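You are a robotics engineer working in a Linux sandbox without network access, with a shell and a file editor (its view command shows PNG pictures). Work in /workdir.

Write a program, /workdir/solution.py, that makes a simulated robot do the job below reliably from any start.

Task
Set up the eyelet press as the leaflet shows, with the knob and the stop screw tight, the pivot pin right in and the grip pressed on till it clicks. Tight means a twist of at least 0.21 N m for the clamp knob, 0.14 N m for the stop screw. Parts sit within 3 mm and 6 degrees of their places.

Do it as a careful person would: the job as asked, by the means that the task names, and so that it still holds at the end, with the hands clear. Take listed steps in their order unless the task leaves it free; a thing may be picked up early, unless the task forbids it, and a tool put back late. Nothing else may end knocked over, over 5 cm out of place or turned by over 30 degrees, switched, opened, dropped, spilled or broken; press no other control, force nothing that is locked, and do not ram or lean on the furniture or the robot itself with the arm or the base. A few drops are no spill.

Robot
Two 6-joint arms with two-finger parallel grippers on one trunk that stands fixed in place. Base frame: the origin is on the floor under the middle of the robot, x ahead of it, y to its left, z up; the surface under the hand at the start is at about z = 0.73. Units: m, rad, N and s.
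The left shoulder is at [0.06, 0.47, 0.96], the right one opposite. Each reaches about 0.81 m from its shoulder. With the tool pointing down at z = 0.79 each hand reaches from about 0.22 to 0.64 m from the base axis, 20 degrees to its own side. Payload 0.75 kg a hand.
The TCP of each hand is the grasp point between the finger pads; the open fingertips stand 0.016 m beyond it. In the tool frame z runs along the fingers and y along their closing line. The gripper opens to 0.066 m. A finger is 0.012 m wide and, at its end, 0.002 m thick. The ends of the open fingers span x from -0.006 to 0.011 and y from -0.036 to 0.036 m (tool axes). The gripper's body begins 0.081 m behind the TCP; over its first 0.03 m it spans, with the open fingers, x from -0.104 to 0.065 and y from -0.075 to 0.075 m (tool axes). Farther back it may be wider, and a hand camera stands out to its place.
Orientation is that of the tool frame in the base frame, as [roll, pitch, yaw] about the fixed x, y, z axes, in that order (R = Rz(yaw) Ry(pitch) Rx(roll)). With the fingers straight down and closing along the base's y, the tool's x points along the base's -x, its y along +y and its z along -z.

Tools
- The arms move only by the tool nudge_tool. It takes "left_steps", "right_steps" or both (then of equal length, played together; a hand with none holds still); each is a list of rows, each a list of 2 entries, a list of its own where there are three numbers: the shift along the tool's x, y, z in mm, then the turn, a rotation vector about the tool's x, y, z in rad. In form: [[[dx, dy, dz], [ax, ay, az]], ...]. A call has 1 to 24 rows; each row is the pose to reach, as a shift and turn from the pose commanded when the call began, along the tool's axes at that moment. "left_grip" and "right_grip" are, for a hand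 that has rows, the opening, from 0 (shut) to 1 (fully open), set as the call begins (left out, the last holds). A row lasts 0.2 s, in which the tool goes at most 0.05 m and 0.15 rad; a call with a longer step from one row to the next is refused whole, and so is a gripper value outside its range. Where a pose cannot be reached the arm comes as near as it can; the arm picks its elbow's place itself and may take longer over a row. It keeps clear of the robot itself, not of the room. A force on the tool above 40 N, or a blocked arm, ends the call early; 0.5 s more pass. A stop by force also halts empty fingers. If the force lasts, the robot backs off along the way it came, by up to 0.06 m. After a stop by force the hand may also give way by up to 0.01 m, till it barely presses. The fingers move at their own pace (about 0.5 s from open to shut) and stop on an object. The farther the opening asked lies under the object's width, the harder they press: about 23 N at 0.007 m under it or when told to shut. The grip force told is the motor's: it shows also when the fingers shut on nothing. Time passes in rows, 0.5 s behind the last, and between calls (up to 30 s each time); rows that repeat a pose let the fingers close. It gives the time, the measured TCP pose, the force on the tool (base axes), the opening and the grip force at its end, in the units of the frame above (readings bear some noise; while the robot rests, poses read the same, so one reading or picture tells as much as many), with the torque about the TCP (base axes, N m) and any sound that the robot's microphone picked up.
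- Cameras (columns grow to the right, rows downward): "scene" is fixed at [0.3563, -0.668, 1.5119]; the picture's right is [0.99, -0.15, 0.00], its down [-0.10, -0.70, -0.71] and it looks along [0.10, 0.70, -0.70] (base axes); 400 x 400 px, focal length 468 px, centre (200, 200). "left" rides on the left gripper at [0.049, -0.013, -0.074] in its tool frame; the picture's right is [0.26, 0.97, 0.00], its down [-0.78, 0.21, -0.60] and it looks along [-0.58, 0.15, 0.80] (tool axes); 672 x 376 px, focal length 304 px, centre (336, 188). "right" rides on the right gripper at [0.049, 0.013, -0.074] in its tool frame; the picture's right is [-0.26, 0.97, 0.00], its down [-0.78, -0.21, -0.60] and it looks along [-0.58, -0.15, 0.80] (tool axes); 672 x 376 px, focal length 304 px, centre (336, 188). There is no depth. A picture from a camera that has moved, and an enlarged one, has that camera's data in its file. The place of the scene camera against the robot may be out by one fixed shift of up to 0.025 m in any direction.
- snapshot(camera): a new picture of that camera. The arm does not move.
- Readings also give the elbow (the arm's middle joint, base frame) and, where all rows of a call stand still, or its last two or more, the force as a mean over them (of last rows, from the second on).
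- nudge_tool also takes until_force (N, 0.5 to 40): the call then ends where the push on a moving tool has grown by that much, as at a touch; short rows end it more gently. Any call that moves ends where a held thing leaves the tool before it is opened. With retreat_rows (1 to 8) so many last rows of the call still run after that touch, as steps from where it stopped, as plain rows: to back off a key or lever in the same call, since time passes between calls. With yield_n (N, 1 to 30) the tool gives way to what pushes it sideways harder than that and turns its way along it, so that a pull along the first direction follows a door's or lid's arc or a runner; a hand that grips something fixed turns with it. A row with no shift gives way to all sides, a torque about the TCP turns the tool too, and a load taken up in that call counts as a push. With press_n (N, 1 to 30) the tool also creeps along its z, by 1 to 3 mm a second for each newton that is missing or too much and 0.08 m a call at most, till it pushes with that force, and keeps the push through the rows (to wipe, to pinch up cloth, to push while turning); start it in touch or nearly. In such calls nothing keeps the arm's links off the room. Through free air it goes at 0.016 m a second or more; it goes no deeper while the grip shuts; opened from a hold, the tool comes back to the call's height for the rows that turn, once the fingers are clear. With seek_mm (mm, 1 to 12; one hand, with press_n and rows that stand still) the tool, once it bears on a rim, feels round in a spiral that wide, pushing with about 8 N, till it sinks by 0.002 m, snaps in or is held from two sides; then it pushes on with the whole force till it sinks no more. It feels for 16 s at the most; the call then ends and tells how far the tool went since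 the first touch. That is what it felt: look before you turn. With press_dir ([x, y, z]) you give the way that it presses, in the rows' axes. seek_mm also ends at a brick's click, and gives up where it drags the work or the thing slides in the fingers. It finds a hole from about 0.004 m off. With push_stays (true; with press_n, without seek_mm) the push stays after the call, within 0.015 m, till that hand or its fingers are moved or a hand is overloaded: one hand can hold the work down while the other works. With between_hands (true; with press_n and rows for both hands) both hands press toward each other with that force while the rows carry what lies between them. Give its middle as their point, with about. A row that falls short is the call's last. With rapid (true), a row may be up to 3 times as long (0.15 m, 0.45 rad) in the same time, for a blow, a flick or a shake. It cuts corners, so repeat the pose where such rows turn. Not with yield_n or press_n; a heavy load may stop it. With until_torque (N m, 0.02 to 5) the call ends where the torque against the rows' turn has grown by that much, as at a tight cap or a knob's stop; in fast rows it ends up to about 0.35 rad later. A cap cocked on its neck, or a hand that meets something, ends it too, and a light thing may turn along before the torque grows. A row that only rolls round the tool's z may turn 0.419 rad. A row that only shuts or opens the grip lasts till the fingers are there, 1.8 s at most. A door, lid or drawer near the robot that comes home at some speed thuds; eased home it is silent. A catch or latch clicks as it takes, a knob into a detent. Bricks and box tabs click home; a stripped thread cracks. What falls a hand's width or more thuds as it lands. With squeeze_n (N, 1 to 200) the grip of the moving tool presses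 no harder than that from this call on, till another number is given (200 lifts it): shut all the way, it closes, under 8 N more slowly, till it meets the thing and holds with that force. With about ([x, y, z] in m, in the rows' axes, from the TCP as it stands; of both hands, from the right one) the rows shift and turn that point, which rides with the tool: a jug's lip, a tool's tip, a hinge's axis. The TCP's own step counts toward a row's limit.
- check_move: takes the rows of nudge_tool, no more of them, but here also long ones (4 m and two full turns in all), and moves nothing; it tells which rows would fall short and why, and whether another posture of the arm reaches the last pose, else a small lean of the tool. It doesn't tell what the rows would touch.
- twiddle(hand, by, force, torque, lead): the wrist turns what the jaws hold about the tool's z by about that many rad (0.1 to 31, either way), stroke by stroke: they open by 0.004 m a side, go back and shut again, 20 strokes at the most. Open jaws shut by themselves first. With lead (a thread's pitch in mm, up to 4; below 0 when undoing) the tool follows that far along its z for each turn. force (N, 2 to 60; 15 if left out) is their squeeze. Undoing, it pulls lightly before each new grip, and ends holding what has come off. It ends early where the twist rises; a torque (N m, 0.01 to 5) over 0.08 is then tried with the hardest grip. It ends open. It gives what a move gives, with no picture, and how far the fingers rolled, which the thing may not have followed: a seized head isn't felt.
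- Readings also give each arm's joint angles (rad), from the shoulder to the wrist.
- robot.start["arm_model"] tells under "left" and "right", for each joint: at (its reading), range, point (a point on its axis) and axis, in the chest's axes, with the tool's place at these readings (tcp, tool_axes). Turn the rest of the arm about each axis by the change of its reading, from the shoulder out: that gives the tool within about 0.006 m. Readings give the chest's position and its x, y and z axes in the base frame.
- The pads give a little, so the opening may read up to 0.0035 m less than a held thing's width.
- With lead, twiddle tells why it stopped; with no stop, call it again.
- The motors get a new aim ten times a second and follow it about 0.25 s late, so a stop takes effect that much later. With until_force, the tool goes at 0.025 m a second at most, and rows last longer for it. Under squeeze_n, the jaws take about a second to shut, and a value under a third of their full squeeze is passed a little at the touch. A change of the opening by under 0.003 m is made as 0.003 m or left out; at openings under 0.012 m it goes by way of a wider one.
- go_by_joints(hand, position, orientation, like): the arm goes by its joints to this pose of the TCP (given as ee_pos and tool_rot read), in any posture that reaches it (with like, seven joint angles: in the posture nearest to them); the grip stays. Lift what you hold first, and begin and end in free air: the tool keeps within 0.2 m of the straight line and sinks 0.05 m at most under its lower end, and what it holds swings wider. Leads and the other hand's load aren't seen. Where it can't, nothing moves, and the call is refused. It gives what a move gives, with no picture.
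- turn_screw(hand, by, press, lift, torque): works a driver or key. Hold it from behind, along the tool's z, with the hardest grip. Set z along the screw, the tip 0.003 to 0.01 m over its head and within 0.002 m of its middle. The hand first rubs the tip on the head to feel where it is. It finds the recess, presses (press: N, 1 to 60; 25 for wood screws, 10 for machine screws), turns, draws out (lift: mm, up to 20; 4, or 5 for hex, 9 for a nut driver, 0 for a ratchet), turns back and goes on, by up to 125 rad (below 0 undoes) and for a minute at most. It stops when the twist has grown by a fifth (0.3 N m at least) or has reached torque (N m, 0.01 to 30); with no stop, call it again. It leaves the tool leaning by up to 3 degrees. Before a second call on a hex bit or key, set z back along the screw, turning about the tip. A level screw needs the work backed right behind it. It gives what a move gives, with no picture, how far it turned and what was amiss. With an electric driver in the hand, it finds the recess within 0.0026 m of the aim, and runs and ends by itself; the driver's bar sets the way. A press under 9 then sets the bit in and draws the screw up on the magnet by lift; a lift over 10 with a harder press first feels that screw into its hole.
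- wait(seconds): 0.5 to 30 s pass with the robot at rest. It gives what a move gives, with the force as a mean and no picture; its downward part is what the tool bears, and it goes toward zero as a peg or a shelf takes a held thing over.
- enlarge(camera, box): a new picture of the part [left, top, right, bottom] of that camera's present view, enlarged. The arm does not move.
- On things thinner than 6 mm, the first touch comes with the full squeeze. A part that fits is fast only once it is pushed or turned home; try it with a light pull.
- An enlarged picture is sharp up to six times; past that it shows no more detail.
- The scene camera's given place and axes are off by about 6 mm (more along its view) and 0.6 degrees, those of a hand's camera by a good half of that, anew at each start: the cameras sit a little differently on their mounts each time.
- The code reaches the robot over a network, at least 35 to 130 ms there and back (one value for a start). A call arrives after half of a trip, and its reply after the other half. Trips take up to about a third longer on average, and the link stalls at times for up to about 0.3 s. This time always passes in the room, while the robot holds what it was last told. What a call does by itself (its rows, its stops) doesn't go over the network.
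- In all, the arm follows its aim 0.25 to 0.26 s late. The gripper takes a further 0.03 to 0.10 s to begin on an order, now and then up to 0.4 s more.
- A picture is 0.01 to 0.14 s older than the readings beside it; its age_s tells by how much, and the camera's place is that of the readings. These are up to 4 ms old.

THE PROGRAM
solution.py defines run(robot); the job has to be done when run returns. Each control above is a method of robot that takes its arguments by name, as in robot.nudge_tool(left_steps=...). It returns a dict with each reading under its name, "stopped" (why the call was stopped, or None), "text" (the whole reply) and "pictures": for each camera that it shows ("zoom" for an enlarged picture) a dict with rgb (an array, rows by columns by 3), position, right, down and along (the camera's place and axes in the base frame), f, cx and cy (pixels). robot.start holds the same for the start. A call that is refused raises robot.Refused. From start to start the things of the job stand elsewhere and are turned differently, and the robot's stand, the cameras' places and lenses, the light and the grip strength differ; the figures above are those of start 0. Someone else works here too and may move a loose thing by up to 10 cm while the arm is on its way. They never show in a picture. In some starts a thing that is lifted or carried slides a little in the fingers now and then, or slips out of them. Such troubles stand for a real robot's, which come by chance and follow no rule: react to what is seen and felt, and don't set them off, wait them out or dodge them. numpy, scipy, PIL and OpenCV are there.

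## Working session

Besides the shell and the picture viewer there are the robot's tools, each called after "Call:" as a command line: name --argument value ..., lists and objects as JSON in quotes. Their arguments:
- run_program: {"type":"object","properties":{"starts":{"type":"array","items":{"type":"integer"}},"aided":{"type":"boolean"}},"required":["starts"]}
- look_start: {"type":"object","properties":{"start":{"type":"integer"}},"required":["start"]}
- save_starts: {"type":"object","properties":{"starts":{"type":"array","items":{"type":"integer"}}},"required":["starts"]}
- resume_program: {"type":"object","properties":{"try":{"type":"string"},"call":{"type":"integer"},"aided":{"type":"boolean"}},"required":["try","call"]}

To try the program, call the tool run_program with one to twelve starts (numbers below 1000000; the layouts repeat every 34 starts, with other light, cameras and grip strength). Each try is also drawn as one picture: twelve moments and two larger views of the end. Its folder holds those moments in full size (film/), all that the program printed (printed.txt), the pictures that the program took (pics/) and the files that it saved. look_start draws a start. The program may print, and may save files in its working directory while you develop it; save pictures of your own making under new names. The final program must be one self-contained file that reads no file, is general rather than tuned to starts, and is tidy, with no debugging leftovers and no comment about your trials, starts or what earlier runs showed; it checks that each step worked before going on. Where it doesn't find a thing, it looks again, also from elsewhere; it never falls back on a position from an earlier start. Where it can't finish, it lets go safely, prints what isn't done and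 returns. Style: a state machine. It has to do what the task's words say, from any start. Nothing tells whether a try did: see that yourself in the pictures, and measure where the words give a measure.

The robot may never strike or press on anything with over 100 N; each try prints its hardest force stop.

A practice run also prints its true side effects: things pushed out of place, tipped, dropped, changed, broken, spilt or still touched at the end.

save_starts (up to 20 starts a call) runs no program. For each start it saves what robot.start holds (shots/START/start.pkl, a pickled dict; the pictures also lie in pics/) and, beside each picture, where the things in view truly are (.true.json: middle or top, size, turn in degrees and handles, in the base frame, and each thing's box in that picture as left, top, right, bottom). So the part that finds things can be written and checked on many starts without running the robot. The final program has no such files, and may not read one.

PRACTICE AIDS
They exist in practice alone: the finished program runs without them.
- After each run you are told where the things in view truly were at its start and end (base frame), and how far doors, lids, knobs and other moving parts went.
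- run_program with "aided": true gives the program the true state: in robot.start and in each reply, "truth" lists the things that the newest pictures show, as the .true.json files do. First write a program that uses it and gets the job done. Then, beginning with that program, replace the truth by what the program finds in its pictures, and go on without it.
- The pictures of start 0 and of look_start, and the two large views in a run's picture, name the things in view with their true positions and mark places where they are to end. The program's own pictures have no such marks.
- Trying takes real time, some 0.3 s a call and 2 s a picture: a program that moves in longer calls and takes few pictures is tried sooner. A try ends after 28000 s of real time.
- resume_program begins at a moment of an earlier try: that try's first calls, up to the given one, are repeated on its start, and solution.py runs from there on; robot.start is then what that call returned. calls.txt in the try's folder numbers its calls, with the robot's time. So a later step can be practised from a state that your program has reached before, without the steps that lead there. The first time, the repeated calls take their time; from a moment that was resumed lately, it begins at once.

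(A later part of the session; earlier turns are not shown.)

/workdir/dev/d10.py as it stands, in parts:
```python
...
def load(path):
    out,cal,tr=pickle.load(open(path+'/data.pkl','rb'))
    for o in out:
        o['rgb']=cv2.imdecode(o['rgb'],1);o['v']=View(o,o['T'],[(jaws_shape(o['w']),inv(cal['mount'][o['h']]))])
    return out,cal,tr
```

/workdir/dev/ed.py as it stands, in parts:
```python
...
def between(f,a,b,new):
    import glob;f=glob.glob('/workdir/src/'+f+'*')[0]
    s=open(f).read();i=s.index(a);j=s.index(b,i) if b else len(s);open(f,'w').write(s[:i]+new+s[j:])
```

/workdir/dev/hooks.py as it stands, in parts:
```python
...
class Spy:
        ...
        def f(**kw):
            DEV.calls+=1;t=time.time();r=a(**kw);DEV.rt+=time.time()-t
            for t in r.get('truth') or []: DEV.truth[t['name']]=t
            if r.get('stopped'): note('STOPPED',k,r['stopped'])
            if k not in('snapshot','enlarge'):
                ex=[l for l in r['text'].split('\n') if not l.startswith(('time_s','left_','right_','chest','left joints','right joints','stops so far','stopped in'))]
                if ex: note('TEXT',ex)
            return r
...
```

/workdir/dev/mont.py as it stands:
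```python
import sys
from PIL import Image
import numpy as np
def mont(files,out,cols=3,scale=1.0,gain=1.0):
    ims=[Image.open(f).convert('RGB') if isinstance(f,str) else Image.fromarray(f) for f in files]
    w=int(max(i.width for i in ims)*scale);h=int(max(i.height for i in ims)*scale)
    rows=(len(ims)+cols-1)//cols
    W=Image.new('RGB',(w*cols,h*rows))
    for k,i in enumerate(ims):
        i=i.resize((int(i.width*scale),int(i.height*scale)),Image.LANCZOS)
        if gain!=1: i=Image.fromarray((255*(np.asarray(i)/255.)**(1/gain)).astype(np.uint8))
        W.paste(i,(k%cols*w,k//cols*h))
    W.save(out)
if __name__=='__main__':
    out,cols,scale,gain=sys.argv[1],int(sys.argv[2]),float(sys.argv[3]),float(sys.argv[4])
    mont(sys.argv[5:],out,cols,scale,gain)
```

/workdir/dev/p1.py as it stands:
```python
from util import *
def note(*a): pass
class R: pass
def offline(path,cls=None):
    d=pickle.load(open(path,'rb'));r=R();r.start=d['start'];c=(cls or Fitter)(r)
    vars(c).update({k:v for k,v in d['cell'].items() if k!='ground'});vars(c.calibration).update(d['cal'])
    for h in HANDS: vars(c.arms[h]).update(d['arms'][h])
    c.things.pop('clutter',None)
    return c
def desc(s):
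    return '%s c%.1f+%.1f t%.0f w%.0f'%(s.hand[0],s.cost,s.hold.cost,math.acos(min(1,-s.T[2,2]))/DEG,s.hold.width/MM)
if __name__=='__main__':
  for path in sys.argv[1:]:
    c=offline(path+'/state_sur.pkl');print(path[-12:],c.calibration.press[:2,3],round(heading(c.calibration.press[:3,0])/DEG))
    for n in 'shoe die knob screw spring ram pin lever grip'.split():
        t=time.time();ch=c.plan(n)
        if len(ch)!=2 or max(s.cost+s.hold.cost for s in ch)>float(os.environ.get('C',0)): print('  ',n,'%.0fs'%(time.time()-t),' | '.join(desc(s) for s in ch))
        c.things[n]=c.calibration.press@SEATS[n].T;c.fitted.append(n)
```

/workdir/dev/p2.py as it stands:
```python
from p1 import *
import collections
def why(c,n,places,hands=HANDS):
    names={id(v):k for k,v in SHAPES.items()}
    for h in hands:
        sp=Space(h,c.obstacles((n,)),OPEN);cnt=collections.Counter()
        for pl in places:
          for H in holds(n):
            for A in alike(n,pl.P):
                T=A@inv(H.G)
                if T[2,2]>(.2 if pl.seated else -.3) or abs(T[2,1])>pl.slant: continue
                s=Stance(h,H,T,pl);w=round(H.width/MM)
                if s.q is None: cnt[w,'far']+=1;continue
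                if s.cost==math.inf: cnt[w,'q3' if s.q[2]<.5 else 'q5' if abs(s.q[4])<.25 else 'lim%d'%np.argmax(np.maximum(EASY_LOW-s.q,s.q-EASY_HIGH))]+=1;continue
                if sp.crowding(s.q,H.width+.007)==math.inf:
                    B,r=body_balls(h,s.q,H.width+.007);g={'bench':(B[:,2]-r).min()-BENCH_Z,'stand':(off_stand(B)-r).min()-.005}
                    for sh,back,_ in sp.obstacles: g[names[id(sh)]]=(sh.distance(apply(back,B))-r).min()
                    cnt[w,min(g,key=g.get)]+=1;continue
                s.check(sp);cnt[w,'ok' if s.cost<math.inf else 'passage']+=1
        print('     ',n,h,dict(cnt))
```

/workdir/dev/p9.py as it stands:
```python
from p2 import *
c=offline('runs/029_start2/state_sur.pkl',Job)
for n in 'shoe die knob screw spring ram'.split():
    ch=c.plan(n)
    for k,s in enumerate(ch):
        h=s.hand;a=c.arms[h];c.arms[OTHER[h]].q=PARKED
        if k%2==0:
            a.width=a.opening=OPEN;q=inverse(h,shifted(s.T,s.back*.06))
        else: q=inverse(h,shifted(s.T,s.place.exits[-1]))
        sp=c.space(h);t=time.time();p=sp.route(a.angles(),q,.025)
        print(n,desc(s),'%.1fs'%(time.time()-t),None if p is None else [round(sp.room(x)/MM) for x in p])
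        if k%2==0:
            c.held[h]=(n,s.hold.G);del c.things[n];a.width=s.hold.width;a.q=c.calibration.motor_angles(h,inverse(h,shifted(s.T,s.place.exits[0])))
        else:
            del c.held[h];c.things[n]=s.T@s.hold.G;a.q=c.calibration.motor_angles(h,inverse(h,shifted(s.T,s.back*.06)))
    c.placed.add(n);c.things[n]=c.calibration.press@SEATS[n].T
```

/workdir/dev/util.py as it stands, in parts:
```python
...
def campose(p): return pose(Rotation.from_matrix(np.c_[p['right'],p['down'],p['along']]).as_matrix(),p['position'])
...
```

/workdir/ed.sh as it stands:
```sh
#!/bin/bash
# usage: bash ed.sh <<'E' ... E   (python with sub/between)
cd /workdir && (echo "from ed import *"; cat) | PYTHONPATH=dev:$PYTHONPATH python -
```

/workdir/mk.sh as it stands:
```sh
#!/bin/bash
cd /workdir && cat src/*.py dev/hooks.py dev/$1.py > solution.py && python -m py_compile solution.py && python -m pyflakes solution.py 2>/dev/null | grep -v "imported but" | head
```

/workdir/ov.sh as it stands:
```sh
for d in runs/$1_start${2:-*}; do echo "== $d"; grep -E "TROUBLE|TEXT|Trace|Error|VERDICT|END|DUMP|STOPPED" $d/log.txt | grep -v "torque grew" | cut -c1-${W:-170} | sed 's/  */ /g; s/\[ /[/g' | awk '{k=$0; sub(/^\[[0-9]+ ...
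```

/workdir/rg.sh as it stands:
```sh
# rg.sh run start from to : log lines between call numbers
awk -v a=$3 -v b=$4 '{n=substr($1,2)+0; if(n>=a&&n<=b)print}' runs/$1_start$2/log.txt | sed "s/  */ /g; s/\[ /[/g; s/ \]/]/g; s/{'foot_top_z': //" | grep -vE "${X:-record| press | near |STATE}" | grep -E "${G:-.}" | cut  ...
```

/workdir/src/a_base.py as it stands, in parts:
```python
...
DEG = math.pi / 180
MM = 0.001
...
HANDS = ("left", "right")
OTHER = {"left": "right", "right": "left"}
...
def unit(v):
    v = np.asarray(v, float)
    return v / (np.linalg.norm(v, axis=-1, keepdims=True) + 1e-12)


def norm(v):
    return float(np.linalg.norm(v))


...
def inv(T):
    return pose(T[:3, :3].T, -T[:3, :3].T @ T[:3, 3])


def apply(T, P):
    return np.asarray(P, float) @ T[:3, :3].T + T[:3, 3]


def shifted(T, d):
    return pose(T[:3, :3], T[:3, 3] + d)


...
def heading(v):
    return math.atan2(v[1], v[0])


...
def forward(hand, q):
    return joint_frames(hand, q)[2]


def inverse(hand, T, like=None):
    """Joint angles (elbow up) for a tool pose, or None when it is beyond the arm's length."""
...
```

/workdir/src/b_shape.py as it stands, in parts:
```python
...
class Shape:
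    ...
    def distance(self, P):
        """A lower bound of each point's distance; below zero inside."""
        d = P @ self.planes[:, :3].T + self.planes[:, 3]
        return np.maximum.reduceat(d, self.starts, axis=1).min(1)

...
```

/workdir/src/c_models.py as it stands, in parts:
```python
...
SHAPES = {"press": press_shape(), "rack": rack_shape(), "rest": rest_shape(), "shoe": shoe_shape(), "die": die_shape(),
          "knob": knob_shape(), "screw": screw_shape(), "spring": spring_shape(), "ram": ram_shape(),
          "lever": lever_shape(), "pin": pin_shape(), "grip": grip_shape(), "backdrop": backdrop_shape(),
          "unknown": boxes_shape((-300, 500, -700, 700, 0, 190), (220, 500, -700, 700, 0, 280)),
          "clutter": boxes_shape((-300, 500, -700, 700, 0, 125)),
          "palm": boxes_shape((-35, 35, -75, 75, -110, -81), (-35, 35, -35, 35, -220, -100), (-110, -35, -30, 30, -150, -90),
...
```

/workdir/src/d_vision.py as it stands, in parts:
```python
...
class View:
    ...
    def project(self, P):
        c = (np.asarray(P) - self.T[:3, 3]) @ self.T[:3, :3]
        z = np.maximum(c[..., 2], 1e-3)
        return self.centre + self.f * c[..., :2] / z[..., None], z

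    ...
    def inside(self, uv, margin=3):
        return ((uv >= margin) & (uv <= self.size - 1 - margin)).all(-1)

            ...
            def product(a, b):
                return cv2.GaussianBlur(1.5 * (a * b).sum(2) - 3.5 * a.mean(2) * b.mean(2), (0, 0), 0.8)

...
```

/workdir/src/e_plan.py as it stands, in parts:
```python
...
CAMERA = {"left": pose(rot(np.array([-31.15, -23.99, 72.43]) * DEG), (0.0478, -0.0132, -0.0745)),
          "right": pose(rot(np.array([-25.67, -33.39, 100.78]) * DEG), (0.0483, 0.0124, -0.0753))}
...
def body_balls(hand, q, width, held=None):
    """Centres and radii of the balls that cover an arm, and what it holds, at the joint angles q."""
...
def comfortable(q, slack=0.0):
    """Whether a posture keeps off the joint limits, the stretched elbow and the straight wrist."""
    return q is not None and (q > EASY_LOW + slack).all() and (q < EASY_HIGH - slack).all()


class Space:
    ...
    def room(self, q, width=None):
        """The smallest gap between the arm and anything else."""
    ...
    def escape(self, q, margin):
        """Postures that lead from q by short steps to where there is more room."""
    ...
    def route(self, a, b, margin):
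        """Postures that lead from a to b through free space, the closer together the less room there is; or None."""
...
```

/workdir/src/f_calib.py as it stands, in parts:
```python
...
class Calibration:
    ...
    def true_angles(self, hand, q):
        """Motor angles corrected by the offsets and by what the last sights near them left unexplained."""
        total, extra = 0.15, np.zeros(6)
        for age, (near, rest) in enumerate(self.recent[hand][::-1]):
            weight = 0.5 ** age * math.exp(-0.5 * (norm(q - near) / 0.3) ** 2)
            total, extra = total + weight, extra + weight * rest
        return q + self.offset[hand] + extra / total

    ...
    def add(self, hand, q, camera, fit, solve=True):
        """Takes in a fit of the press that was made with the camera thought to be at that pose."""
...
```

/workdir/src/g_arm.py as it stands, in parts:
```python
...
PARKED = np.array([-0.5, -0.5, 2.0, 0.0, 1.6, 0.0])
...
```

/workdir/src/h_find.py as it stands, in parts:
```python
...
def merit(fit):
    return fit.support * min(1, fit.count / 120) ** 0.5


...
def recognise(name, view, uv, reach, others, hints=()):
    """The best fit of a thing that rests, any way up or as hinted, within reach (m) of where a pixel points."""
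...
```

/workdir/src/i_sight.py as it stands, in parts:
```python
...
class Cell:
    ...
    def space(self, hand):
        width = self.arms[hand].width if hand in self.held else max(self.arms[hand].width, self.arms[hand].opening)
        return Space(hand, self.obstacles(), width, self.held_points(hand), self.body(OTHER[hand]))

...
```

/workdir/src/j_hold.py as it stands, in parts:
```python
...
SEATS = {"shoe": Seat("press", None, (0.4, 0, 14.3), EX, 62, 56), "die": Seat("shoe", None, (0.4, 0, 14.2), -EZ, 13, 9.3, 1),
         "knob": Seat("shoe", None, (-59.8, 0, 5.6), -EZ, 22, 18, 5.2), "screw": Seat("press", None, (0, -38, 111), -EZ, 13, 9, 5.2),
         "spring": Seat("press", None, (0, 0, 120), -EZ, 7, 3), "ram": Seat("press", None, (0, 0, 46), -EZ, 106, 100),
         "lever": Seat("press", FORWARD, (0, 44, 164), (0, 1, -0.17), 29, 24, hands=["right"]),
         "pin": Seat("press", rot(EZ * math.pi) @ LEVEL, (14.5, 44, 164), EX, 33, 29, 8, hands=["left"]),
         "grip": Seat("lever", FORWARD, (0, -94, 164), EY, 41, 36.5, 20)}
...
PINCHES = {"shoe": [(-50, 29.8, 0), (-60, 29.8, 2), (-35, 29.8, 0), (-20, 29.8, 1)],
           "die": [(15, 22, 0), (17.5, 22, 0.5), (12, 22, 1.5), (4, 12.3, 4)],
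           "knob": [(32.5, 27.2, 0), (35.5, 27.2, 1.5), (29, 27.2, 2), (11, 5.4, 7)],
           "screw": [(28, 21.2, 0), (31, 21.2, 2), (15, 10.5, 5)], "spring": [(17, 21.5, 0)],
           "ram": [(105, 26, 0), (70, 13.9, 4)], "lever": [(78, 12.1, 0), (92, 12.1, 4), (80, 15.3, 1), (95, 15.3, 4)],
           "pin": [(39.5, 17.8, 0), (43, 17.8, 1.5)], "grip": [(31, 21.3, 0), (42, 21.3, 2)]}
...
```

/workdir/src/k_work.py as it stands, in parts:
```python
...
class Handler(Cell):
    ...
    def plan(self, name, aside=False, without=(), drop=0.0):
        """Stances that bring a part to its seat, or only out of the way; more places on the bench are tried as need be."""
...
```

```bash
cd /workdir && bash ed.sh <<'E'
between('e_','    def escape(','    def route(','''    def escape(self, q, margin):
        """Postures that lead from q by short steps to where there is more room."""
        path = [q]
        while len(path) < 8 and (room := self.room(path[-1])) < 1.3 * margin:
            T, options = forward(self.hand, path[-1]), []
            for d in itertools.product((-1, 0, 1), (-1, 0, 1), (1, 0)):
                step, beyond = (inverse(self.hand, shifted(T, unit(d) * length)) for length in (0.01, 0.03))
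                if comfortable(step) and comfortable(beyond) and np.abs(step - path[-1]).max() < 0.3:
                    gain = self.room(step) - room
                    options.append((min(gain, 10 * gain) + (self.room(beyond) - room) / 2, step))
            gain, step = max(options, key=lambda option: option[0], default=(0, q))
            if gain < 0.001:
                break
            path.append(step)
        return path

''')
E
python dev/p9.py | sed 's/, / /g; s/\(60 \)\+/60 /g' | awk '{n=NF; printf "%s %s %s %s %s ...", $1,$2,$3,$4,$6; for(i=(n-17>6?n-17:7);i<=n;i++) printf " %s",$i; print ""}' | awk 'NR%2==0'
```

```text
shoe l c1.9+5.2 t0 0.2s ... [34 50 60 49 42 48 51 60 57 43 35 37 40 40 37 32 31 28]
shoe r c1.8+1.5 t40 0.3s ... 25 26 28 31 35 38 40 43 38 36 34 33 33 34 35 28 21 14]
die r c4.2+1.9 t50 0.8s ... 11 10 10 9 9 7 5 5 5 5 4 2 1 2 3 2 2 1]
knob l c0.8+11.3 t40 0.2s ... [21 24 27 29 33 41 51 60 45 34 34]
knob l c0.5+1.4 t50 0.3s ... 35 32 32 33 34 36 39 36 36 33 35 37 37 35 28 21 14 4]
screw l c6.6+3.6 t60 0.3s ... [30 38 36 35 44 60 40 34 28 21 15 10 4 4]
spring r c2.2+1.2 t40 0.3s ... [36 38 60 54 47 43 40 48 60 55 36 35 28 21 17 16 13 5]
ram l c0.8+1.4 t36 0.2s ... 37 37 40 46 55 59 56 50 46 43 38 42 56 54 54 44 34 26]
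ram r c1.6+1.4 t50 0.3s ... 51 51 52 55 56 50 46 43 41 40 44 52 60 43 33 26 16 6]
```

```bash
cd /workdir && cat > dev/p10.py <<'E'
from p2 import *
c=offline('runs/029_start2/state_sur.pkl',Job)
c.placed.add('shoe');c.things['shoe']=c.calibration.press@SEATS['shoe'].T
s=c.plan('die')[-1];h=s.hand;c.held[h]=('die',s.hold.G);del c.things['die'];c.arms[h].width=.021;c.arms[OTHER[h]].q=PARKED
sp=c.space(h);q=inverse(h,shifted(s.T,s.place.exits[-1]));B=inv(c.calibration.press);names={id(v):k for k,v in SHAPES.items()}
print((B@s.T).round(2))
for x in [s.q]+sp.escape(q,.025):
    P,r=body_balls(h,x,.021,sp.held);o=[]
    for sh,back,_ in sp.obstacles:
        d=sh.distance(apply(back,P))-r;k=d.argmin()
        if d[k]<.012:o+=[names[id(sh)],round(d[k]/MM,1),(apply(B,P[k])/MM).round(),(apply(inv(forward(h,x)),P[k])/MM).round()]
    print((apply(B,forward(h,x)[:3,3])/MM).round(),*o)
E
python dev/p10.py
```

```text
[[-0.64 -0.07  0.76 -0.01]
 [-0.04  1.    0.05 -0.  ]
 [-0.77  0.   -0.64  0.04]
 [ 0.    0.    0.    1.  ]]
[-7. -1. 42.] shoe -4.8 [-0.  6. 19.] [13.  6. 20.] press 1.2 [ 6.  0. 15.] [12.  0. 27.]
[-7. -1. 54.] shoe 3.4 [ 6.  0. 27.] [12.  0. 27.] press 1.1 [-17.  13.  85.] [-19.  14. -27.]
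[-13.   8.  54.] shoe 3.4 [-0.  9. 27.] [12.  0. 27.] press 2.3 [-20.  -7.  85.] [-19. -14. -27.]
[-19.   3.  60.] shoe 9.1 [-7.  4. 33.] [12.  0. 27.] press 5.1 [-17.  -9.  75.] [-12. -13.  -9.]
[-28.  -2.  60.] shoe 9.1 [-15.  -1.  33.] [12.  0. 27.] press 10.5 [-28.  10.  75.] [-12.  13.  -9.]
[-34.  -7.  65.] press 11.4 [-27.   5.  69.] [-8. 12.  4.]
[-41. -11.  71.]
[-48. -16.  77.]
[-56. -22.  77.]
```

```bash
cd /workdir && ./mk.sh t10; cat > dev/p11.py <<'E'
from p2 import *
import d10
E
sed -n 1,30p dev/d10.py; sed -n 1,12p dev/util.py | cut -c1-200
```

```text
from ba import *
def load(path):
    out,cal,tr=pickle.load(open(path+'/data.pkl','rb'))
    for o in out:
        o['rgb']=cv2.imdecode(o['rgb'],1);o['v']=View(o,o['T'],[(jaws_shape(o['w']),inv(cal['mount'][o['h']]))])
    return out,cal,tr
import os;os.environ["OMP_NUM_THREADS"]=os.environ["OPENBLAS_NUM_THREADS"]="1"
import pickle,sys,glob,os,time,numpy as np,cv2
sys.path.insert(0,'/workdir/dev')
from mont import mont
for _f in sorted(glob.glob('/workdir/src/*.py')): exec(compile(open(_f).read(),_f,'exec'))
np.set_printoptions(precision=2,suppress=True,linewidth=170)
def reading(r,h):
    return pose(Rotation.from_euler('xyz',r[h+'_tool_rot']).as_matrix(), r[h+'_ee_pos'])
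def campose(p): return pose(Rotation.from_matrix(np.c_[p['right'],p['down'],p['along']]).as_matrix(),p['position'])
def ortho(p,T,o,a,b,ra,rb,s=4,gam=1.5,grid=10):
    A,B=np.meshgrid(np.arange(ra[0],ra[1],np.sign(ra[1]-ra[0])/s),np.arange(rb[0],rb[1],np.sign(rb[1]-rb[0])/s))
    c=apply(T,(np.array(o)+A[...,None]*a+B[...,None]*b)*MM)
```

```bash
cd /workdir && cat > dev/p11.py <<'E'
from d10 import *
out,cal,tr=load('runs/011_start2')
t=tr['eyelet die'] if isinstance(tr,dict) else [x for x in tr if x['name']=='eyelet die'][0]
for o in out:
    v=o['v'];uv,z=v.project(np.array(t['centre']))
    if v.inside(uv,60) and v.f>800:
        t0=time.time();f=recognise('die',v,uv,.02,[]);t1=time.time();g=recognise('die',v,uv,.02,[],[f.T]);print(merit(f),merit(g),t1-t0)
E
python dev/p11.py
```

```text
0.7724277038267897 0.7724277038267897 0.1988968849182129
0.7207173953212119 0.7207173953212119 0.19259238243103027
0.7225322227438898 0.7225322227438898 0.193634033203125
0.821750136261566 0.8256477611579619 0.20044493675231934
0.7566178040964814 0.7566178040964814 0.1966092586517334
0.693013249461379 0.693013249461379 0.18761539459228516
```

Call:
run_program --starts '[17,2,8,11]' --aided true

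```text
start 17: the program ran to its end; ended at 2826 s after 1202 calls; force stops 0; side effects: none; picture: runs/030_start17/film.png
truly, at the start (base frame, m): die shoe middle [0.242, 0.116, 0.735], turned 52.0 degrees; eyelet die middle [0.419, 0.479, 0.742], turned -79.0 degrees; return spring middle [0.24, 0.051, 0.743], turned -115.0 degrees; press ram middle [0.329, 0.451, 0.797], turned -72.0 degrees; press lever middle [0.452, -0.078, 0.762], turned 134.0 degrees; pivot pin middle [0.39, -0.009, 0.755], turned -101.0 degrees; clamp knob middle [0.426, 0.317, 0.744], turned 51.0 degrees; stop screw middle [0.291, 0.256, 0.741], turned 36.0 degrees; lever grip middle [0.374, -0.113, 0.759], turned -101.0 degrees; lever rest middle [0.411, -0.075, 0.742], turned -101.0 degrees; tooling rack middle [0.279, 0.405, 0.752], turned -72.0 degrees; eyelet press leaflet middle [0.663, 0.163, 0.863], turned -87.0 degrees
truly, at the end (base frame, m): die shoe middle [0.348, 0.107, 0.749], turned -78.0 degrees; eyelet die middle [0.381, 0.109, 0.762], turned 66.0 degrees; return spring middle [0.38, 0.113, 0.863], turned -23.0 degrees; press ram middle [0.38, 0.115, 0.831], turned -149.0 degrees; press lever middle [0.387, 0.076, 0.894], turned 90.0 degrees; pivot pin middle [0.362, 0.156, 0.894], turned -79.0 degrees; clamp knob middle [0.321, 0.102, 0.755], turned -166.0 degrees; stop screw middle [0.388, 0.077, 0.858], turned -161.0 degrees; lever grip middle [0.404, -0.011, 0.893], turned 13.0 degrees; brake ring middle [0.273, 0.649, 0.751], turned -78.0 degrees; small parts board middle [0.24, 0.668, 0.741], turned -78.0 degrees; spring drum middle [0.262, 0.701, 0.746], turned -78.0 degrees; tooling rack middle [0.279, 0.405, 0.752], turned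 -72.0 degrees; board cover middle [0.453, -0.463, 0.743], turned 12.0 degrees
Giving up: the die was not found
Not fitted, or not confirmed: die, knob, screw, spring, ram, lever, pin, grip

start 2: the program ran to its end; ended at 3971 s after 1945 calls; force stops 0; side effects: none; picture: runs/030_start2/film.png
truly, at the start (base frame, m): die shoe middle [0.395, 0.303, 0.735], turned 63.0 degrees; eyelet die middle [0.383, -0.019, 0.742], turned -58.0 degrees; return spring middle [0.363, 0.175, 0.743], turned -22.0 degrees; press ram middle [0.552, 0.246, 0.797], turned -79.0 degrees; press lever middle [0.532, -0.195, 0.762], turned 171.0 degrees; pivot pin middle [0.441, -0.177, 0.755], turned -64.0 degrees; clamp knob middle [0.624, 0.227, 0.744], turned 103.0 degrees; stop screw middle [0.509, 0.218, 0.753], turned -23.0 degrees; lever grip middle [0.49, -0.27, 0.759], turned -65.0 degrees; tooling rack middle [0.496, 0.207, 0.752], turned -79.0 degrees; lever rest middle [0.497, -0.216, 0.742], turned -64.0 degrees; rewind button middle [0.425, 0.488, 0.747], turned -79.0 degrees
truly, at the end (base frame, m): die shoe middle [0.553, -0.042, 0.749], turned -79.0 degrees; eyelet die middle [0.585, -0.035, 0.756], turned -149.0 degrees; return spring middle [0.585, -0.037, 0.863], turned -15.0 degrees; press ram middle [0.585, -0.036, 0.831], turned -48.0 degrees; press lever middle [0.557, -0.32, 0.736], turned -68.0 degrees; pivot pin middle [0.353, 0.001, 0.737], turned -147.0 degrees; clamp knob middle [0.526, -0.047, 0.755], turned 112.0 degrees; stop screw middle [0.592, -0.073, 0.858], turned 128.0 degrees; lever grip middle [0.49, -0.27, 0.759], turned -65.0 degrees; rewind button middle [0.425, 0.488, 0.747], turned -79.0 degrees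; spring drum middle [0.472, 0.552, 0.746], turned -79.0 degrees; small parts board middle [0.45, 0.519, 0.741], turned -79.0 degrees; brake ring middle [0.482, 0.5, 0.751], turned -79.0 degrees; lower tape shell middle [0.337, 0.775, 0.74], turned -99.0 degrees
Giving up: there is no way to handle the lever
Not fitted, or not confirmed: lever, pin, grip

start 8: the program ran to its end; ended at 375 s after 144 calls; force stops 0; side effects: none; picture: runs/030_start8/film.png
truly, at the start (base frame, m): die shoe middle [0.341, -0.14, 0.735], turned 31.0 degrees; eyelet die middle [0.367, 0.142, 0.742], turned -7.0 degrees; return spring middle [0.271, 0.296, 0.743], turned -27.0 degrees; press ram middle [0.492, 0.338, 0.797], turned -90.0 degrees; press lever middle [0.62, -0.186, 0.762], turned 150.0 degrees; pivot pin middle [0.542, -0.138, 0.755], turned -85.0 degrees; clamp knob middle [0.466, 0.166, 0.744], turned 113.0 degrees; stop screw middle [0.417, 0.395, 0.746], turned 93.0 degrees; lever grip middle [0.555, -0.242, 0.759], turned -85.0 degrees; tooling rack middle [0.43, 0.31, 0.752], turned -90.0 degrees
truly, at the end (base frame, m): die shoe middle [0.456, 0.017, 0.749], turned -83.0 degrees; eyelet die middle [0.462, 0.053, 0.755], turned 118.0 degrees; return spring middle [0.271, 0.296, 0.743], turned -27.0 degrees; press ram middle [0.492, 0.338, 0.797], turned -90.0 degrees; press lever middle [0.62, -0.186, 0.762], turned 150.0 degrees; pivot pin middle [0.542, -0.138, 0.755], turned -85.0 degrees; clamp knob middle [0.466, 0.166, 0.744], turned 113.0 degrees; lever grip middle [0.555, -0.242, 0.759], turned -85.0 degrees; small parts board middle [0.393, 0.584, 0.741], turned -83.0 degrees; board cover middle [0.515, -0.56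, 0.743], turned 7.0 degrees
Giving up: there is no way to handle the die
Not fitted, or not confirmed: die, knob, screw, spring, ram, lever, pin, grip

start 11: the program ran to its end; ended at 4217 s after 2301 calls; force stops 2, the hardest at 40 N; side effects: none; picture: runs/030_start11/film.png
truly, at the start (base frame, m): die shoe middle [0.54, 0.193, 0.735], turned -179.0 degrees; eyelet die middle [0.374, 0.316, 0.754], turned 103.0 degrees; return spring middle [0.245, 0.222, 0.743], turned -47.0 degrees; press ram middle [0.345, 0.386, 0.797], turned -73.0 degrees; press lever middle [0.454, -0.065, 0.762], turned 149.0 degrees; pivot pin middle [0.378, -0.014, 0.755], turned -86.0 degrees; clamp knob middle [0.533, 0.328, 0.744], turned -93.0 degrees; stop screw middle [0.393, 0.234, 0.741], turned -29.0 degrees; lever grip middle [0.388, -0.119, 0.759], turned -87.0 degrees; lever rest middle [0.415, -0.072, 0.742], turned -86.0 degrees; tooling rack middle [0.293, 0.342, 0.752], turned -73.0 degrees; eyelet press leaflet middle [0.713, 0.087, 0.863], turned -79.0 degrees
truly, at the end (base frame, m): die shoe middle [0.391, 0.079, 0.752], turned -83.0 degrees; eyelet die middle [0.303, 0.355, 0.753], turned -153.0 degrees; return spring middle [0.245, 0.222, 0.743], turned -47.0 degrees; press ram middle [0.357, 0.397, 0.797], turned -79.0 degrees; press lever middle [0.454, -0.065, 0.762], turned 149.0 degrees; pivot pin middle [0.378, -0.014, 0.755], turned -86.0 degrees; clamp knob middle [0.533, 0.328, 0.744], turned -93.0 degrees; stop screw middle [0.393, 0.234, 0.741], turned -29.0 degrees; lever grip middle [0.388, -0.119, 0.759], turned -87.0 degrees; brake ring middle [0.36, 0.635, 0.751], turned -80.0 degrees; small parts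 board middle [0.328, 0.655, 0.741], turned -80.0 degrees; tooling rack middle [0.301, 0.358, 0.752], turned -79.0 degrees; board cover middle [0.501, -0.482, 0.743], turned 10.0 degrees
Giving up: the left arm was stopped: stopped in row 5 (left hand): the force on the tool passed its limit at 40 N (the readings are from after the stop); the commanded pose is now the measured one
Not fitted, or not confirmed: die, knob, screw, spring, ram, lever, pin, grip
```

```bash
cd /workdir; W=120 bash ov.sh 030 | grep -v "TROUBLE the .* arm was stopped"
```

```text
== runs/030_start11
[141] DUMP sur real 169 robot 117
[198] STOPPED nudge_tool stopped in row 6 (right hand): the force on the tool passed its limit at 40 N (the readings are
[382] TROUBLE the die does not go in 
   (x2)
[634] TROUBLE the die is not where it was 
[985] TROUBLE the die does not go in 
[1018] TROUBLE the die is not where it was 
[1185] TROUBLE the die does not go in 
[1233] TROUBLE the die is not where it was 
   (x2)
[1542] TROUBLE the die does not go in 
   (x2)
[1681] TROUBLE the die is not where it was 
   (x2)
[2290] STOPPED nudge_tool stopped in row 5 (left hand): the force on the tool passed its limit at 40 N (the readings are
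[2301] VERDICT shoe [-28 -4 3] die [-108 282 -3] knob [176 222 -11] screw [-36 187 -116] spring [-184 159 -120]
[2301] END t 4217.1 {'die': 13}
[2301] DUMP end real 3010 robot 2341
== runs/030_start17
[74] DUMP sur real 86 robot 67
[245] TROUBLE the die does not go in 
[774] TEXT ['heard: snap']
[799] TROUBLE the die is not in its seat 
[870] TROUBLE the die was not found 
   (x4)
[1202] VERDICT shoe [-1 -3 -1] die [-1 -7 5] knob [-1 -2 -1] screw [-1 -2 0] spring [-1 -3 -1] ram [-1 -1 -1] lever [-
[1202] END t 2826.2 {'die': 14}
[1202] DUMP end real 1890 robot 1688
== runs/030_start2
[110] DUMP sur real 135 robot 96
[169] TROUBLE the die is not where it was 
[272] TROUBLE the die does not go in 
[1922] TROUBLE there is no way to handle the lever 
   (x13)
[1945] VERDICT shoe [3 -3 -1] die [3 -2 0] knob [3 -3 -1] screw [3 -3 0] spring [3 -4 0] ram [3 -3 0] lever [
[1945] END t 3920.1 {'die': 2, 'lever': 13}
[1945] DUMP end real 2646 robot 2385
== runs/030_start8
[82] DUMP sur real 111 robot 80
[128] STOPPED nudge_tool stopped in row 7 (right hand): the held thing left the tool; the commanded pose is now the meas
[142] TROUBLE there is no way to handle the die 
   (x12)
[144] VERDICT shoe [-8 -2 0] die [-30 33 -1] knob [48 145 -11] screw [-32 416 -112] spring [-189 298 -120] ram [
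[144] END t 374.9 {'die': 13}
[144] DUMP end real 386 robot 164
```

```bash
cd /workdir && G="die|step|TROUBLE|drift" bash rg.sh 030 17 105 290 | grep -v "inspect\|try" | cut -c1-110 | head -90;  G="die" bash rg.sh 030 17 290 800
```

```text
[105] step 33.7 0 36.4 [-0. 0.08 -0.17]
[106] step 24.8 0 28.3 [-0. 0. -0.23]
[107] step 24.8 4 19.4 [-0. -0.14 1.45]
[108] step 15.8 0 18.2 [-0. 0.09 0.02]
[109] step 6.92 0 10.1 [-0. 0.29 -0.]
[110] step 6.92 4 2.77 [-0. 0.32 0.98]
[111] step -2 0 0.88 [-0. 0.25 -0.52]
[112] step 0 3 0.5 [-0. 0.2 -0.31]
[121] PLAN die l c4.8+1.9 t50 | l c3.4+1.9 t50
[128] gripped die 20.4 32.5
[130] PLAN die l c0.4+0.0 t12 | l c0.4+1.9 t12 | l c3.4+1.9 t50
[140] PLAN die r c0.4+1.9 t11 | r c3.4+1.9 t50
[150] gripped die 20.4 32.9
[152] PLAN die r c3.6+0.0 t50
[159] drift [-0.13 0.09 -0.34] off [-0.01 -1.69 0.]
[163] step 4.8 0 9.56 [-0.26 0.94 -0.]
[164] step 4.8 4 9.38 [0.03 0.92 -0.]
[166] drift [-0.13 0.21 -0.23] off [-1.75 1.92 0.]
[170] drift [-0.34 0.16 -0.1] off [-1.66 2.02 0.]
[174] step 4.8 0 10.1 [-0.58 2.71 -0.]
[175] step 4.8 4 9.79 [0.37 3.47 -0.]
[177] drift [-0.39 -0.01 -0.17] off [0. 3.43 0.]
[179] drift [-0.79 -0.06 0.05] off [0.37 3.48 0.]
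[183] step 4.8 0 9.72 [2.04 0.63 0.]
[184] step 4.8 4 9.84 [2.47 1.09 0.]
[186] drift [-0.85 -0.01 -0.11] off [2.33 1.83 0.]
[188] drift [-0.97 0.01 -0.13] off [2.46 1.8 0.]
[192] step 4.8 0 9.5 [1.1 0.82 0.]
[193] step 4.8 4 9.2 [1.03 0.81 0.]
[195] drift [-0.89 0.04 -0.] off [0.76 0.68 0.]
[197] drift [-0.21 -0.06 -0.01] off [0.09 0.76 0.]
[201] step 4.8 0 10.3 [0.63 2.81 -0.]
[202] step 4.8 4 10.1 [0.58 3.21 -0.]
[204] drift [-0.31 0.19 -0.15] off [-0.87 2.91 0.]
[206] drift [-0.76 0.15 0.09] off [-0.42 2.95 0.]
[210] step 4.8 0 9.86 [1.57 1.65 0.]
[211] step 4.8 4 10 [2.19 2.48 0.]
[213] drift [-1.06 0.19 0.25] off [1.45 2.5 0.]
[215] drift [-1.03 0.21 0.17] off [1.42 2.48 0.]
[218] step 4.8 0 9.37 [1.51 1.47 0.]
[219] step 4.8 4 9.38 [1.87 1.7 0.]
[221] drift [-0.97 -0.02 0.13] off [0.69 1.26 0.]
[223] drift [-0.83 0.04 -0.12] off [0.56 1.19 0.]
[225] step 4.8 0 10.1 [1.04 1.84 -0.]
[226] step 4.8 4 10.1 [1.53 2.32 -0.]
[228] drift [-0.6 0.22 -0.] off [1.54 3.4 0.]
[230] drift [-0.76 0.29 -0.13] off [1.71 3.33 0.]
[234] step 4.8 0 10.4 [1.3 2.74 -0.]
[235] step 4.8 4 9.51 [1.8 3.27 -0.]
[237] drift [-1.15 -0.06 0.41] off [1.82 3.41 0.]
[239] drift [-0.84 0.01 0.1] off [1.51 3.35 0.]
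[243] step 4.8 0 9.97 [2.9 0.91 0.]
[244] step 4.8 4 10.1 [3.25 1.69 0.]
[245] TROUBLE the die does not go in 
[259] PLAN die r c0.3+1.9 t11 | r c3.4+1.9 t50
[266] gripped die 20.4 33
[268] PLAN die r c3.8+0.0 t50
[275] drift [-0.18 0.1 0.12] off [0.61 0.03 0.]
[279] step 4.8 0 10.2 [0.92 1.73 -0.]
[280] step 4.8 4 10.2 [1.46 2.95 -0.]
[282] drift [-0.18 0.21 0.07] off [1.63 2.78 0.]
[286] drift [-0.95 0.07 0.3] off [2.3 2.92 0.]
[289] step 4.8 0 9.74 [1.97 1.47 0.]
[290] step 4.8 4 10 [2.74 1.51 0.]
[292] inspect die 0.781 308 [0.2 -0.15 0.3] [0.02 7.99 -0.02] 20.4
[301] inspect die 0.786 265 [0.25 0.09 -1.58] [0.14 2.2 -0.23] 20.4
[310] inspect die 0.791 298 [0.02 0.02 -1.05] [-0.16 4.8 0.34] 20.4
[326] seated die 0.836 381 [0.21 0.47 0.61] [-0.23 -0.17 0.] 0.913
[326] TRUE die [-0.21 -1.38 25.63] yaw 64 tilt 0 [0.744, 0.768]}
[786] seated die 0.344 458 [1.63 -1.43 4.8] [2.26 1.54 0.] 0.827
[792] seated die 0.308 355 [0.88 0.52 6.67] [-2.32 0.02 -0.] 0.801
[799] seated die 0.25 390 [-0.03 0.08 -1.58] [0.14 0.48 0.] 0.817
[799] TRUE die [-0.9 -7.45 31.23] yaw 66 tilt 35 [0.744, 0.78]}
[799] TROUBLE the die is not in its seat 
```

```bash
cd /workdir && ls runs/030_start17/pics | grep -v json | awk -F_ '$1+0>=166 && $1+0<=200' | tr '\n' ' '; ls runs/030_start17/pics | grep -v json | head -3;  ls runs/030_start17/dbg | awk -F_ '$1+0>=176 && $1+0<=190' | tr '\n' ' '
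```

```text
167_zoom.png 173_zoom.png 179_zoom.png 182_zoom.png 187_zoom.png 192_right.png 193_zoom.png 195_zoom.png 000_left.png
000_right.png
000_scene.png
0177_051_held_die.jpg 0177_052_near_shoe.jpg 0177_053_near_die.jpg 0179_054_near_shoe.jpg 0179_055_near_die.jpg 0186_056_held_die.jpg 0186_057_near_shoe.jpg 0186_058_near_die.jpg 0188_059_near_shoe.jpg 0188_060_near_die.jpg 
```

```bash
cd /workdir && ls runs/030_start17/pics | grep -v json | sed -n 52,72p | tr '\n' ' '; rm -f pics/m*.png; python dev/mont.py pics/m1.png 2 0.9 1 runs/030_start17/dbg/{0177_053_near_die,0179_055_near_die}.jpg $(ls runs/030_start17/pics/06[0-9]_left.png | tail -2)
```

```text
1031_left.png 1032_zoom.png 1033_zoom.png 1034_zoom.png 1036_left.png 1037_zoom.png 1038_zoom.png 1039_zoom.png 1040_zoom.png 1041_zoom.png 1046_zoom.png 1050_left.png 1051_zoom.png 1052_zoom.png 1053_zoom.png 1054_zoom.png 1055_zoom.png 1060_right.png 1061_zoom.png 1062_zoom.png 1063_zoom.png ls: cannot access 'runs/030_start17/pics/06[0-9]_left.png': No such file or directory
```

View /workdir/pics/m1.png

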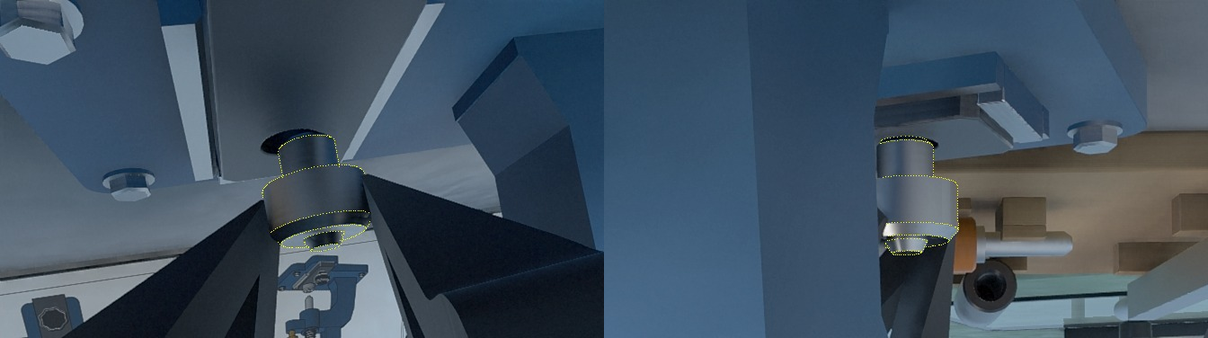

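```bash
cd /workdir && cat runs/030_start17/pics/179_zoom.json | head -c 600; echo; sed -n 160,182p runs/030_start17/calls.txt | tr '\n' ';'; cat > dev/p12.py <<'E'
from p2 import *
import json
run,a,b=sys.argv[1],int(sys.argv[2]),int(sys.argv[3]);w=float(sys.argv[4])*MM;h=sys.argv[5]
c=offline('runs/%s/state_end.pkl'%run,Job);B=inv(c.calibration.press);names={id(v):k for k,v in SHAPES.items()}
c.calibration.recent={k:[] for k in HANDS}
obs=[(SHAPES['press'],c.calibration.press),(SHAPES['shoe'],c.calibration.press@SEATS['shoe'].T)]
for f in sorted(glob.glob('runs/%s/pics/*.json'%run),key=lambda f:int(f.split('/')[-1].split('_')[0])):
    k=int(f.split('/')[-1].split('_')[0])
    if not a<=k<=b or 'true' in f: continue
    p=json.load(open(f))
    if 'position' not in p: p=p.get('camera',p)
    q=inverse(h,campose(p)@inv(CAMERA[h]))
    if q is None: continue
    q=c.calibration.true_angles(h,q);T=B@forward(h,q)
    if norm(T[:3,3])>.09: continue
    P,r=body_balls(h,q,w);o=[]
    for sh,X in obs:
        d=sh.distance(apply(inv(X),P))-r;i=d.argmin();o+=[names[id(sh)],round(d[i]/MM,1),(apply(B,P[i])/MM).round(),(apply(inv(forward(h,q)),P[i])/MM).round()]
    print(k,(T[:3,3]/MM).round(1),T[:3,2],*o)
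E
python dev/p12.py 030_start17 150 330 20.4 right
```

```text
{"position": [0.2919, 0.0117, 0.8939], "right": [0.7238, 0.6865, -0.0697], "down": [0.6307, -0.6173, 0.4703], "along": [0.2798, -0.3844, -0.8797], "f": 929.7, "cx": 340.6, "cy": 510.5, "age_s": 0.038}
160 379.0 s nudge_tool;161 380.7 s nudge_tool;162 382.1 s nudge_tool;163 384.4 s nudge_tool;164 385.8 s nudge_tool;165 387.6 s nudge_tool;166 387.8 s enlarge;167 395.1 s nudge_tool;168 398.6 s nudge_tool;169 398.7 s enlarge;170 398.8 s snapshot;171 400.9 s nudge_tool;172 402.3 s nudge_tool;173 403.9 s nudge_tool;174 406.0 s nudge_tool;175 407.4 s nudge_tool;176 409.4 s nudge_tool;177 409.5 s enlarge;178 409.9 s enlarge;179 410.0 s snapshot;180 412.0 s nudge_tool;181 413.7 s nudge_tool;182 415.1 s nudge_tool;192 [-5.2 -2.6 53.7] [ 0.72  0.26 -0.64] press 0.4 [-18.   7.  85.] [-19.  14. -27.] shoe 13.9 [  6. -11.  38.] [  7. -12.  17.]
193 [-5.2 -2.6 53.7] [ 0.72  0.26 -0.64] press 0.4 [-18.   7.  85.] [-19.  14. -27.] shoe 13.9 [  6. -11.  38.] [  7. -12.  17.]
195 [-6.9 -4.  51.7] [ 0.68  0.24 -0.69] press -0.4 [-18.   7.  84.] [-19.  14. -27.] shoe 11.4 [  4. -12.  35.] [  7. -12.  17.]
202 [-8.6 -0.2 53.3] [ 0.68  0.25 -0.69] press -0.3 [-10. -16.  85.] [-19. -14. -27.] shoe 13.0 [ 2. -9. 37.] [  7. -12.  17.]
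214 [-7.1  0.5 51.5] [ 0.69  0.26 -0.68] press -0.9 [ -9. -16.  83.] [-19. -14. -27.] shoe 11.1 [ 4. -8. 35.] [  7. -12.  16.]
224 [-5.7 -1.1 51.6] [ 0.7   0.26 -0.67] press 0.1 [ -8. -18.  83.] [-19. -14. -27.] shoe 11.2 [ 5. -9. 35.] [  7. -12.  16.]
233 [-7.1 -1.9 49.9] [ 0.68  0.26 -0.69] press 0.0 [-11. -43. 103.] [-27. -36. -50.] shoe 9.4 [  3. -10.  33.] [  7. -12.  16.]
243 [-7.5  0.3 51.5] [ 0.68  0.26 -0.68] press -0.7 [ -9. -16.  83.] [-19. -14. -27.] shoe 10.9 [ 3. -8. 35.] [  7. -12.  16.]
252 [-6.4 -0.2 51.3] [ 0.69  0.27 -0.67] press -0.6 [ -8. -16.  83.] [-19. -14. -27.] shoe 11.0 [ 4. -8. 35.] [  7. -12.  16.]
261 [-6.9 -1.1 51.2] [ 0.69  0.26 -0.67] press -0.0 [ -9. -17.  83.] [-19. -14. -27.] shoe 11.0 [ 4. -9. 35.] [  7. -12.  16.]
268 [-6.1  0.7 51.6] [ 0.7   0.27 -0.66] press -1.1 [ -9. -16.  83.] [-19. -14. -27.] shoe 11.4 [ 5. -7. 35.] [  7. -12.  17.]
277 [-6.3  0.5 52. ] [ 0.7   0.27 -0.66] press -0.9 [ -9. -16.  84.] [-19. -14. -27.] shoe 11.9 [ 5. -7. 36.] [  7. -12.  16.]
315 [-4.7 -1.8 53.5] [ 0.72  0.26 -0.64] press 0.4 [-18.   8.  85.] [-19.  14. -27.] shoe 13.7 [  7. -10.  38.] [  7. -12.  16.]
316 [-4.7 -1.8 53.5] [ 0.72  0.26 -0.64] press 0.4 [-18.   8.  85.] [-19.  14. -27.] shoe 13.7 [  7. -10.  38.] [  7. -12.  16.]
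318 [-4.8 -1.5 53. ] [ 0.72  0.27 -0.64] press 0.3 [ -8. -18.  85.] [-19. -14. -27.] shoe 13.3 [  7. -10.  37.] [  7. -12.  17.]
326 [-3.8  0.9 51.4] [ 0.73  0.28 -0.63] press -1.7 [ -8. -16.  83.] [-19. -14. -27.] shoe 11.6 [ 8. -7. 35.] [  7. -12.  17.]
```

```bash
cd /workdir && cat > dev/p13.py <<'E'
from p2 import *
for path in sys.argv[1:]:
    c=offline('runs/%s/state_sur.pkl'%path,Job);c.placed=set();print(path,c.calibration.press[:2,3],round(heading(c.calibration.press[:3,0])/DEG))
    for n in 'shoe die knob screw spring ram pin lever grip'.split():
        if n in os.environ.get('N',n):
            t=time.time();ch=c.plan(n)
            if len(ch)!=2 or max(s.cost+s.hold.cost for s in ch)>float(os.environ.get('C',0)): print('  ',n,' | '.join(desc(s) for s in ch))
        c.things[n]=c.calibration.press@SEATS[n].T;c.placed.add(n)
        if n=='pin': del c.things[n];c.placed.remove(n)
E
bash ed.sh <<'E'
sub('e_','z, max(0, -z / 40)) for y','z, np.clip((2 - z) / 11, 0, 3.5)) for y')
sub('j_','> balls[:, 3]).all():','> balls[:, 3] - 0.0025 * (balls[:, 3] > 0.0025)).all():')
sub('j_','itertools.product(PINCHES[name], range(-170, 171, 10)):','itertools.product(PINCHES[name], [*range(-170, 171, 10)] + [-55, 55] * (name == "die")):')
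E
ls runs/*/state_sur.pkl | cut -d/ -f2 | tr '\n' ' '; (C=7 python dev/p13.py 030_start17 030_start2 030_start8 > /tmp/a &  C=7 python dev/p13.py 030_start11 029_start4 029_start6 >/tmp/b; wait); cat /tmp/a /tmp/b
```

```text
012_start0 012_start4 012_start6 012_start9 013_start0 013_start16 013_start17 013_start4 013_start6 013_start9 014_start0 014_start17 014_start2 014_start9 027_start0 027_start17 027_start2 027_start9 029_start17 029_start2 029_start4 029_start6 030_start11 030_start17 030_start2 030_start8 030_start17 [0.38 0.12] 12
   shoe l c3.7+1.2 t10 w30 | l c5.9+1.2 t10 w30
   die l c6.0+2.0 t55 w22 | l c4.4+2.0 t55 w22
   knob l c7.6+1.6 t33 w27 | l c2.7+1.6 t60 w27
030_start2 [ 0.58 -0.03] 11
   shoe l c1.9+5.2 t0 w30 | l c1.9+5.2 t0 w30 | r c1.9+1.5 t40 w30 | r c1.8+1.5 t40 w30
   die r c1.7+2.0 t55 w22 | r c5.0+2.0 t55 w22
   knob l c4.6+11.3 t40 w5 | l c0.8+11.3 t40 w5 | l c1.1+1.4 t40 w27 | l c0.5+1.4 t50 w27
   screw l c2.8+4.6 t0 w21 | l c9.8+4.6 t90 w21
   ram l c0.3+1.4 t50 w26 | l c0.8+1.4 t36 w26 | r c0.7+1.4 t36 w26 | r c1.7+1.4 t50 w26
   pin r c1.3+0.9 t10 w18 | r c1.2+0.9 t5 w18 | l c1.2+0.9 t5 w18 | l c0.3+0.9 t46 w18
   lever r c0.1+1.3 t0 w12 | r c8.8+1.3 t52 w12 | r c2.6+2.3 t0 w15 | r c6.1+2.3 t90 w15
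030_start8 [0.5  0.02] 7
   knob l c0.9+3.4 t20 w27 | l c0.4+3.4 t20 w27 | l c1.0+1.4 t40 w27 | l c0.4+1.4 t50 w27
   screw l c1.1+9.9 t40 w10 | l c2.3+9.9 t50 w10 | l c2.0+1.4 t40 w21 | l c0.4+1.4 t50 w21
   spring l c3.0+1.4 t50 w22 | l c6.2+1.4 t50 w22
   ram l c0.5+1.9 t70 w26 | l c6.2+1.9 t70 w26
   pin r c1.3+0.9 t10 w18 | r c1.3+0.9 t5 w18 | l c1.3+0.9 t5 w18 | l c0.2+0.9 t18 w18
   lever 
030_start11 [0.45 0.09] 8
   shoe l c10.4+6.2 t10 w30 | l c2.0+6.2 t10 w30 | r c2.0+1.5 t40 w30 | r c2.0+1.5 t40 w30
   knob l c2.6+9.6 t15 w5 | l c0.3+9.6 t0 w5 | l c1.1+1.4 t40 w27 | l c0.3+1.4 t50 w27
029_start4 [0.51 0.02] -8
   shoe l c3.1+1.2 t10 w30 | l c5.9+1.2 t10 w30
   knob l c1.4+3.8 t30 w27 | l c0.5+3.8 t30 w27 | l c1.0+1.4 t40 w27 | l c0.5+1.4 t50 w27
   pin r c1.1+1.0 t0 w18 | r c1.3+1.0 t5 w18 | l c1.3+0.9 t5 w18 | l c0.2+0.9 t18 w18
029_start6 [ 0.52 -0.08] -4
   shoe l c3.7+2.3 t20 w30 | l c2.3+2.3 t20 w30 | r c2.3+1.5 t40 w30 | r c1.9+1.5 t40 w30
   die l c8.7+4.4 t58 w22 | l c1.7+4.4 t38 w22 | r c0.3+1.9 t12 w22 | r c5.2+1.9 t50 w22
   screw l c6.7+8.4 t25 w10 | l c1.3+8.4 t20 w10 | r c1.2+1.9 t20 w21 | r c0.6+1.9 t70 w21
   spring l c0.2+0.0 t0 w22 | l c0.3+0.0 t0 w22 | r c0.1+1.0 t20 w22 | r c0.3+1.0 t20 w22
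   ram l c0.1+1.2 t40 w26 | l c1.8+1.2 t46 w26 | r c0.9+1.2 t46 w26 | r c1.1+1.2 t40 w26
   pin r c1.1+1.0 t0 w18 | r c1.3+1.0 t5 w18 | l c1.2+0.9 t5 w18 | l c0.4+0.9 t46 w18
```

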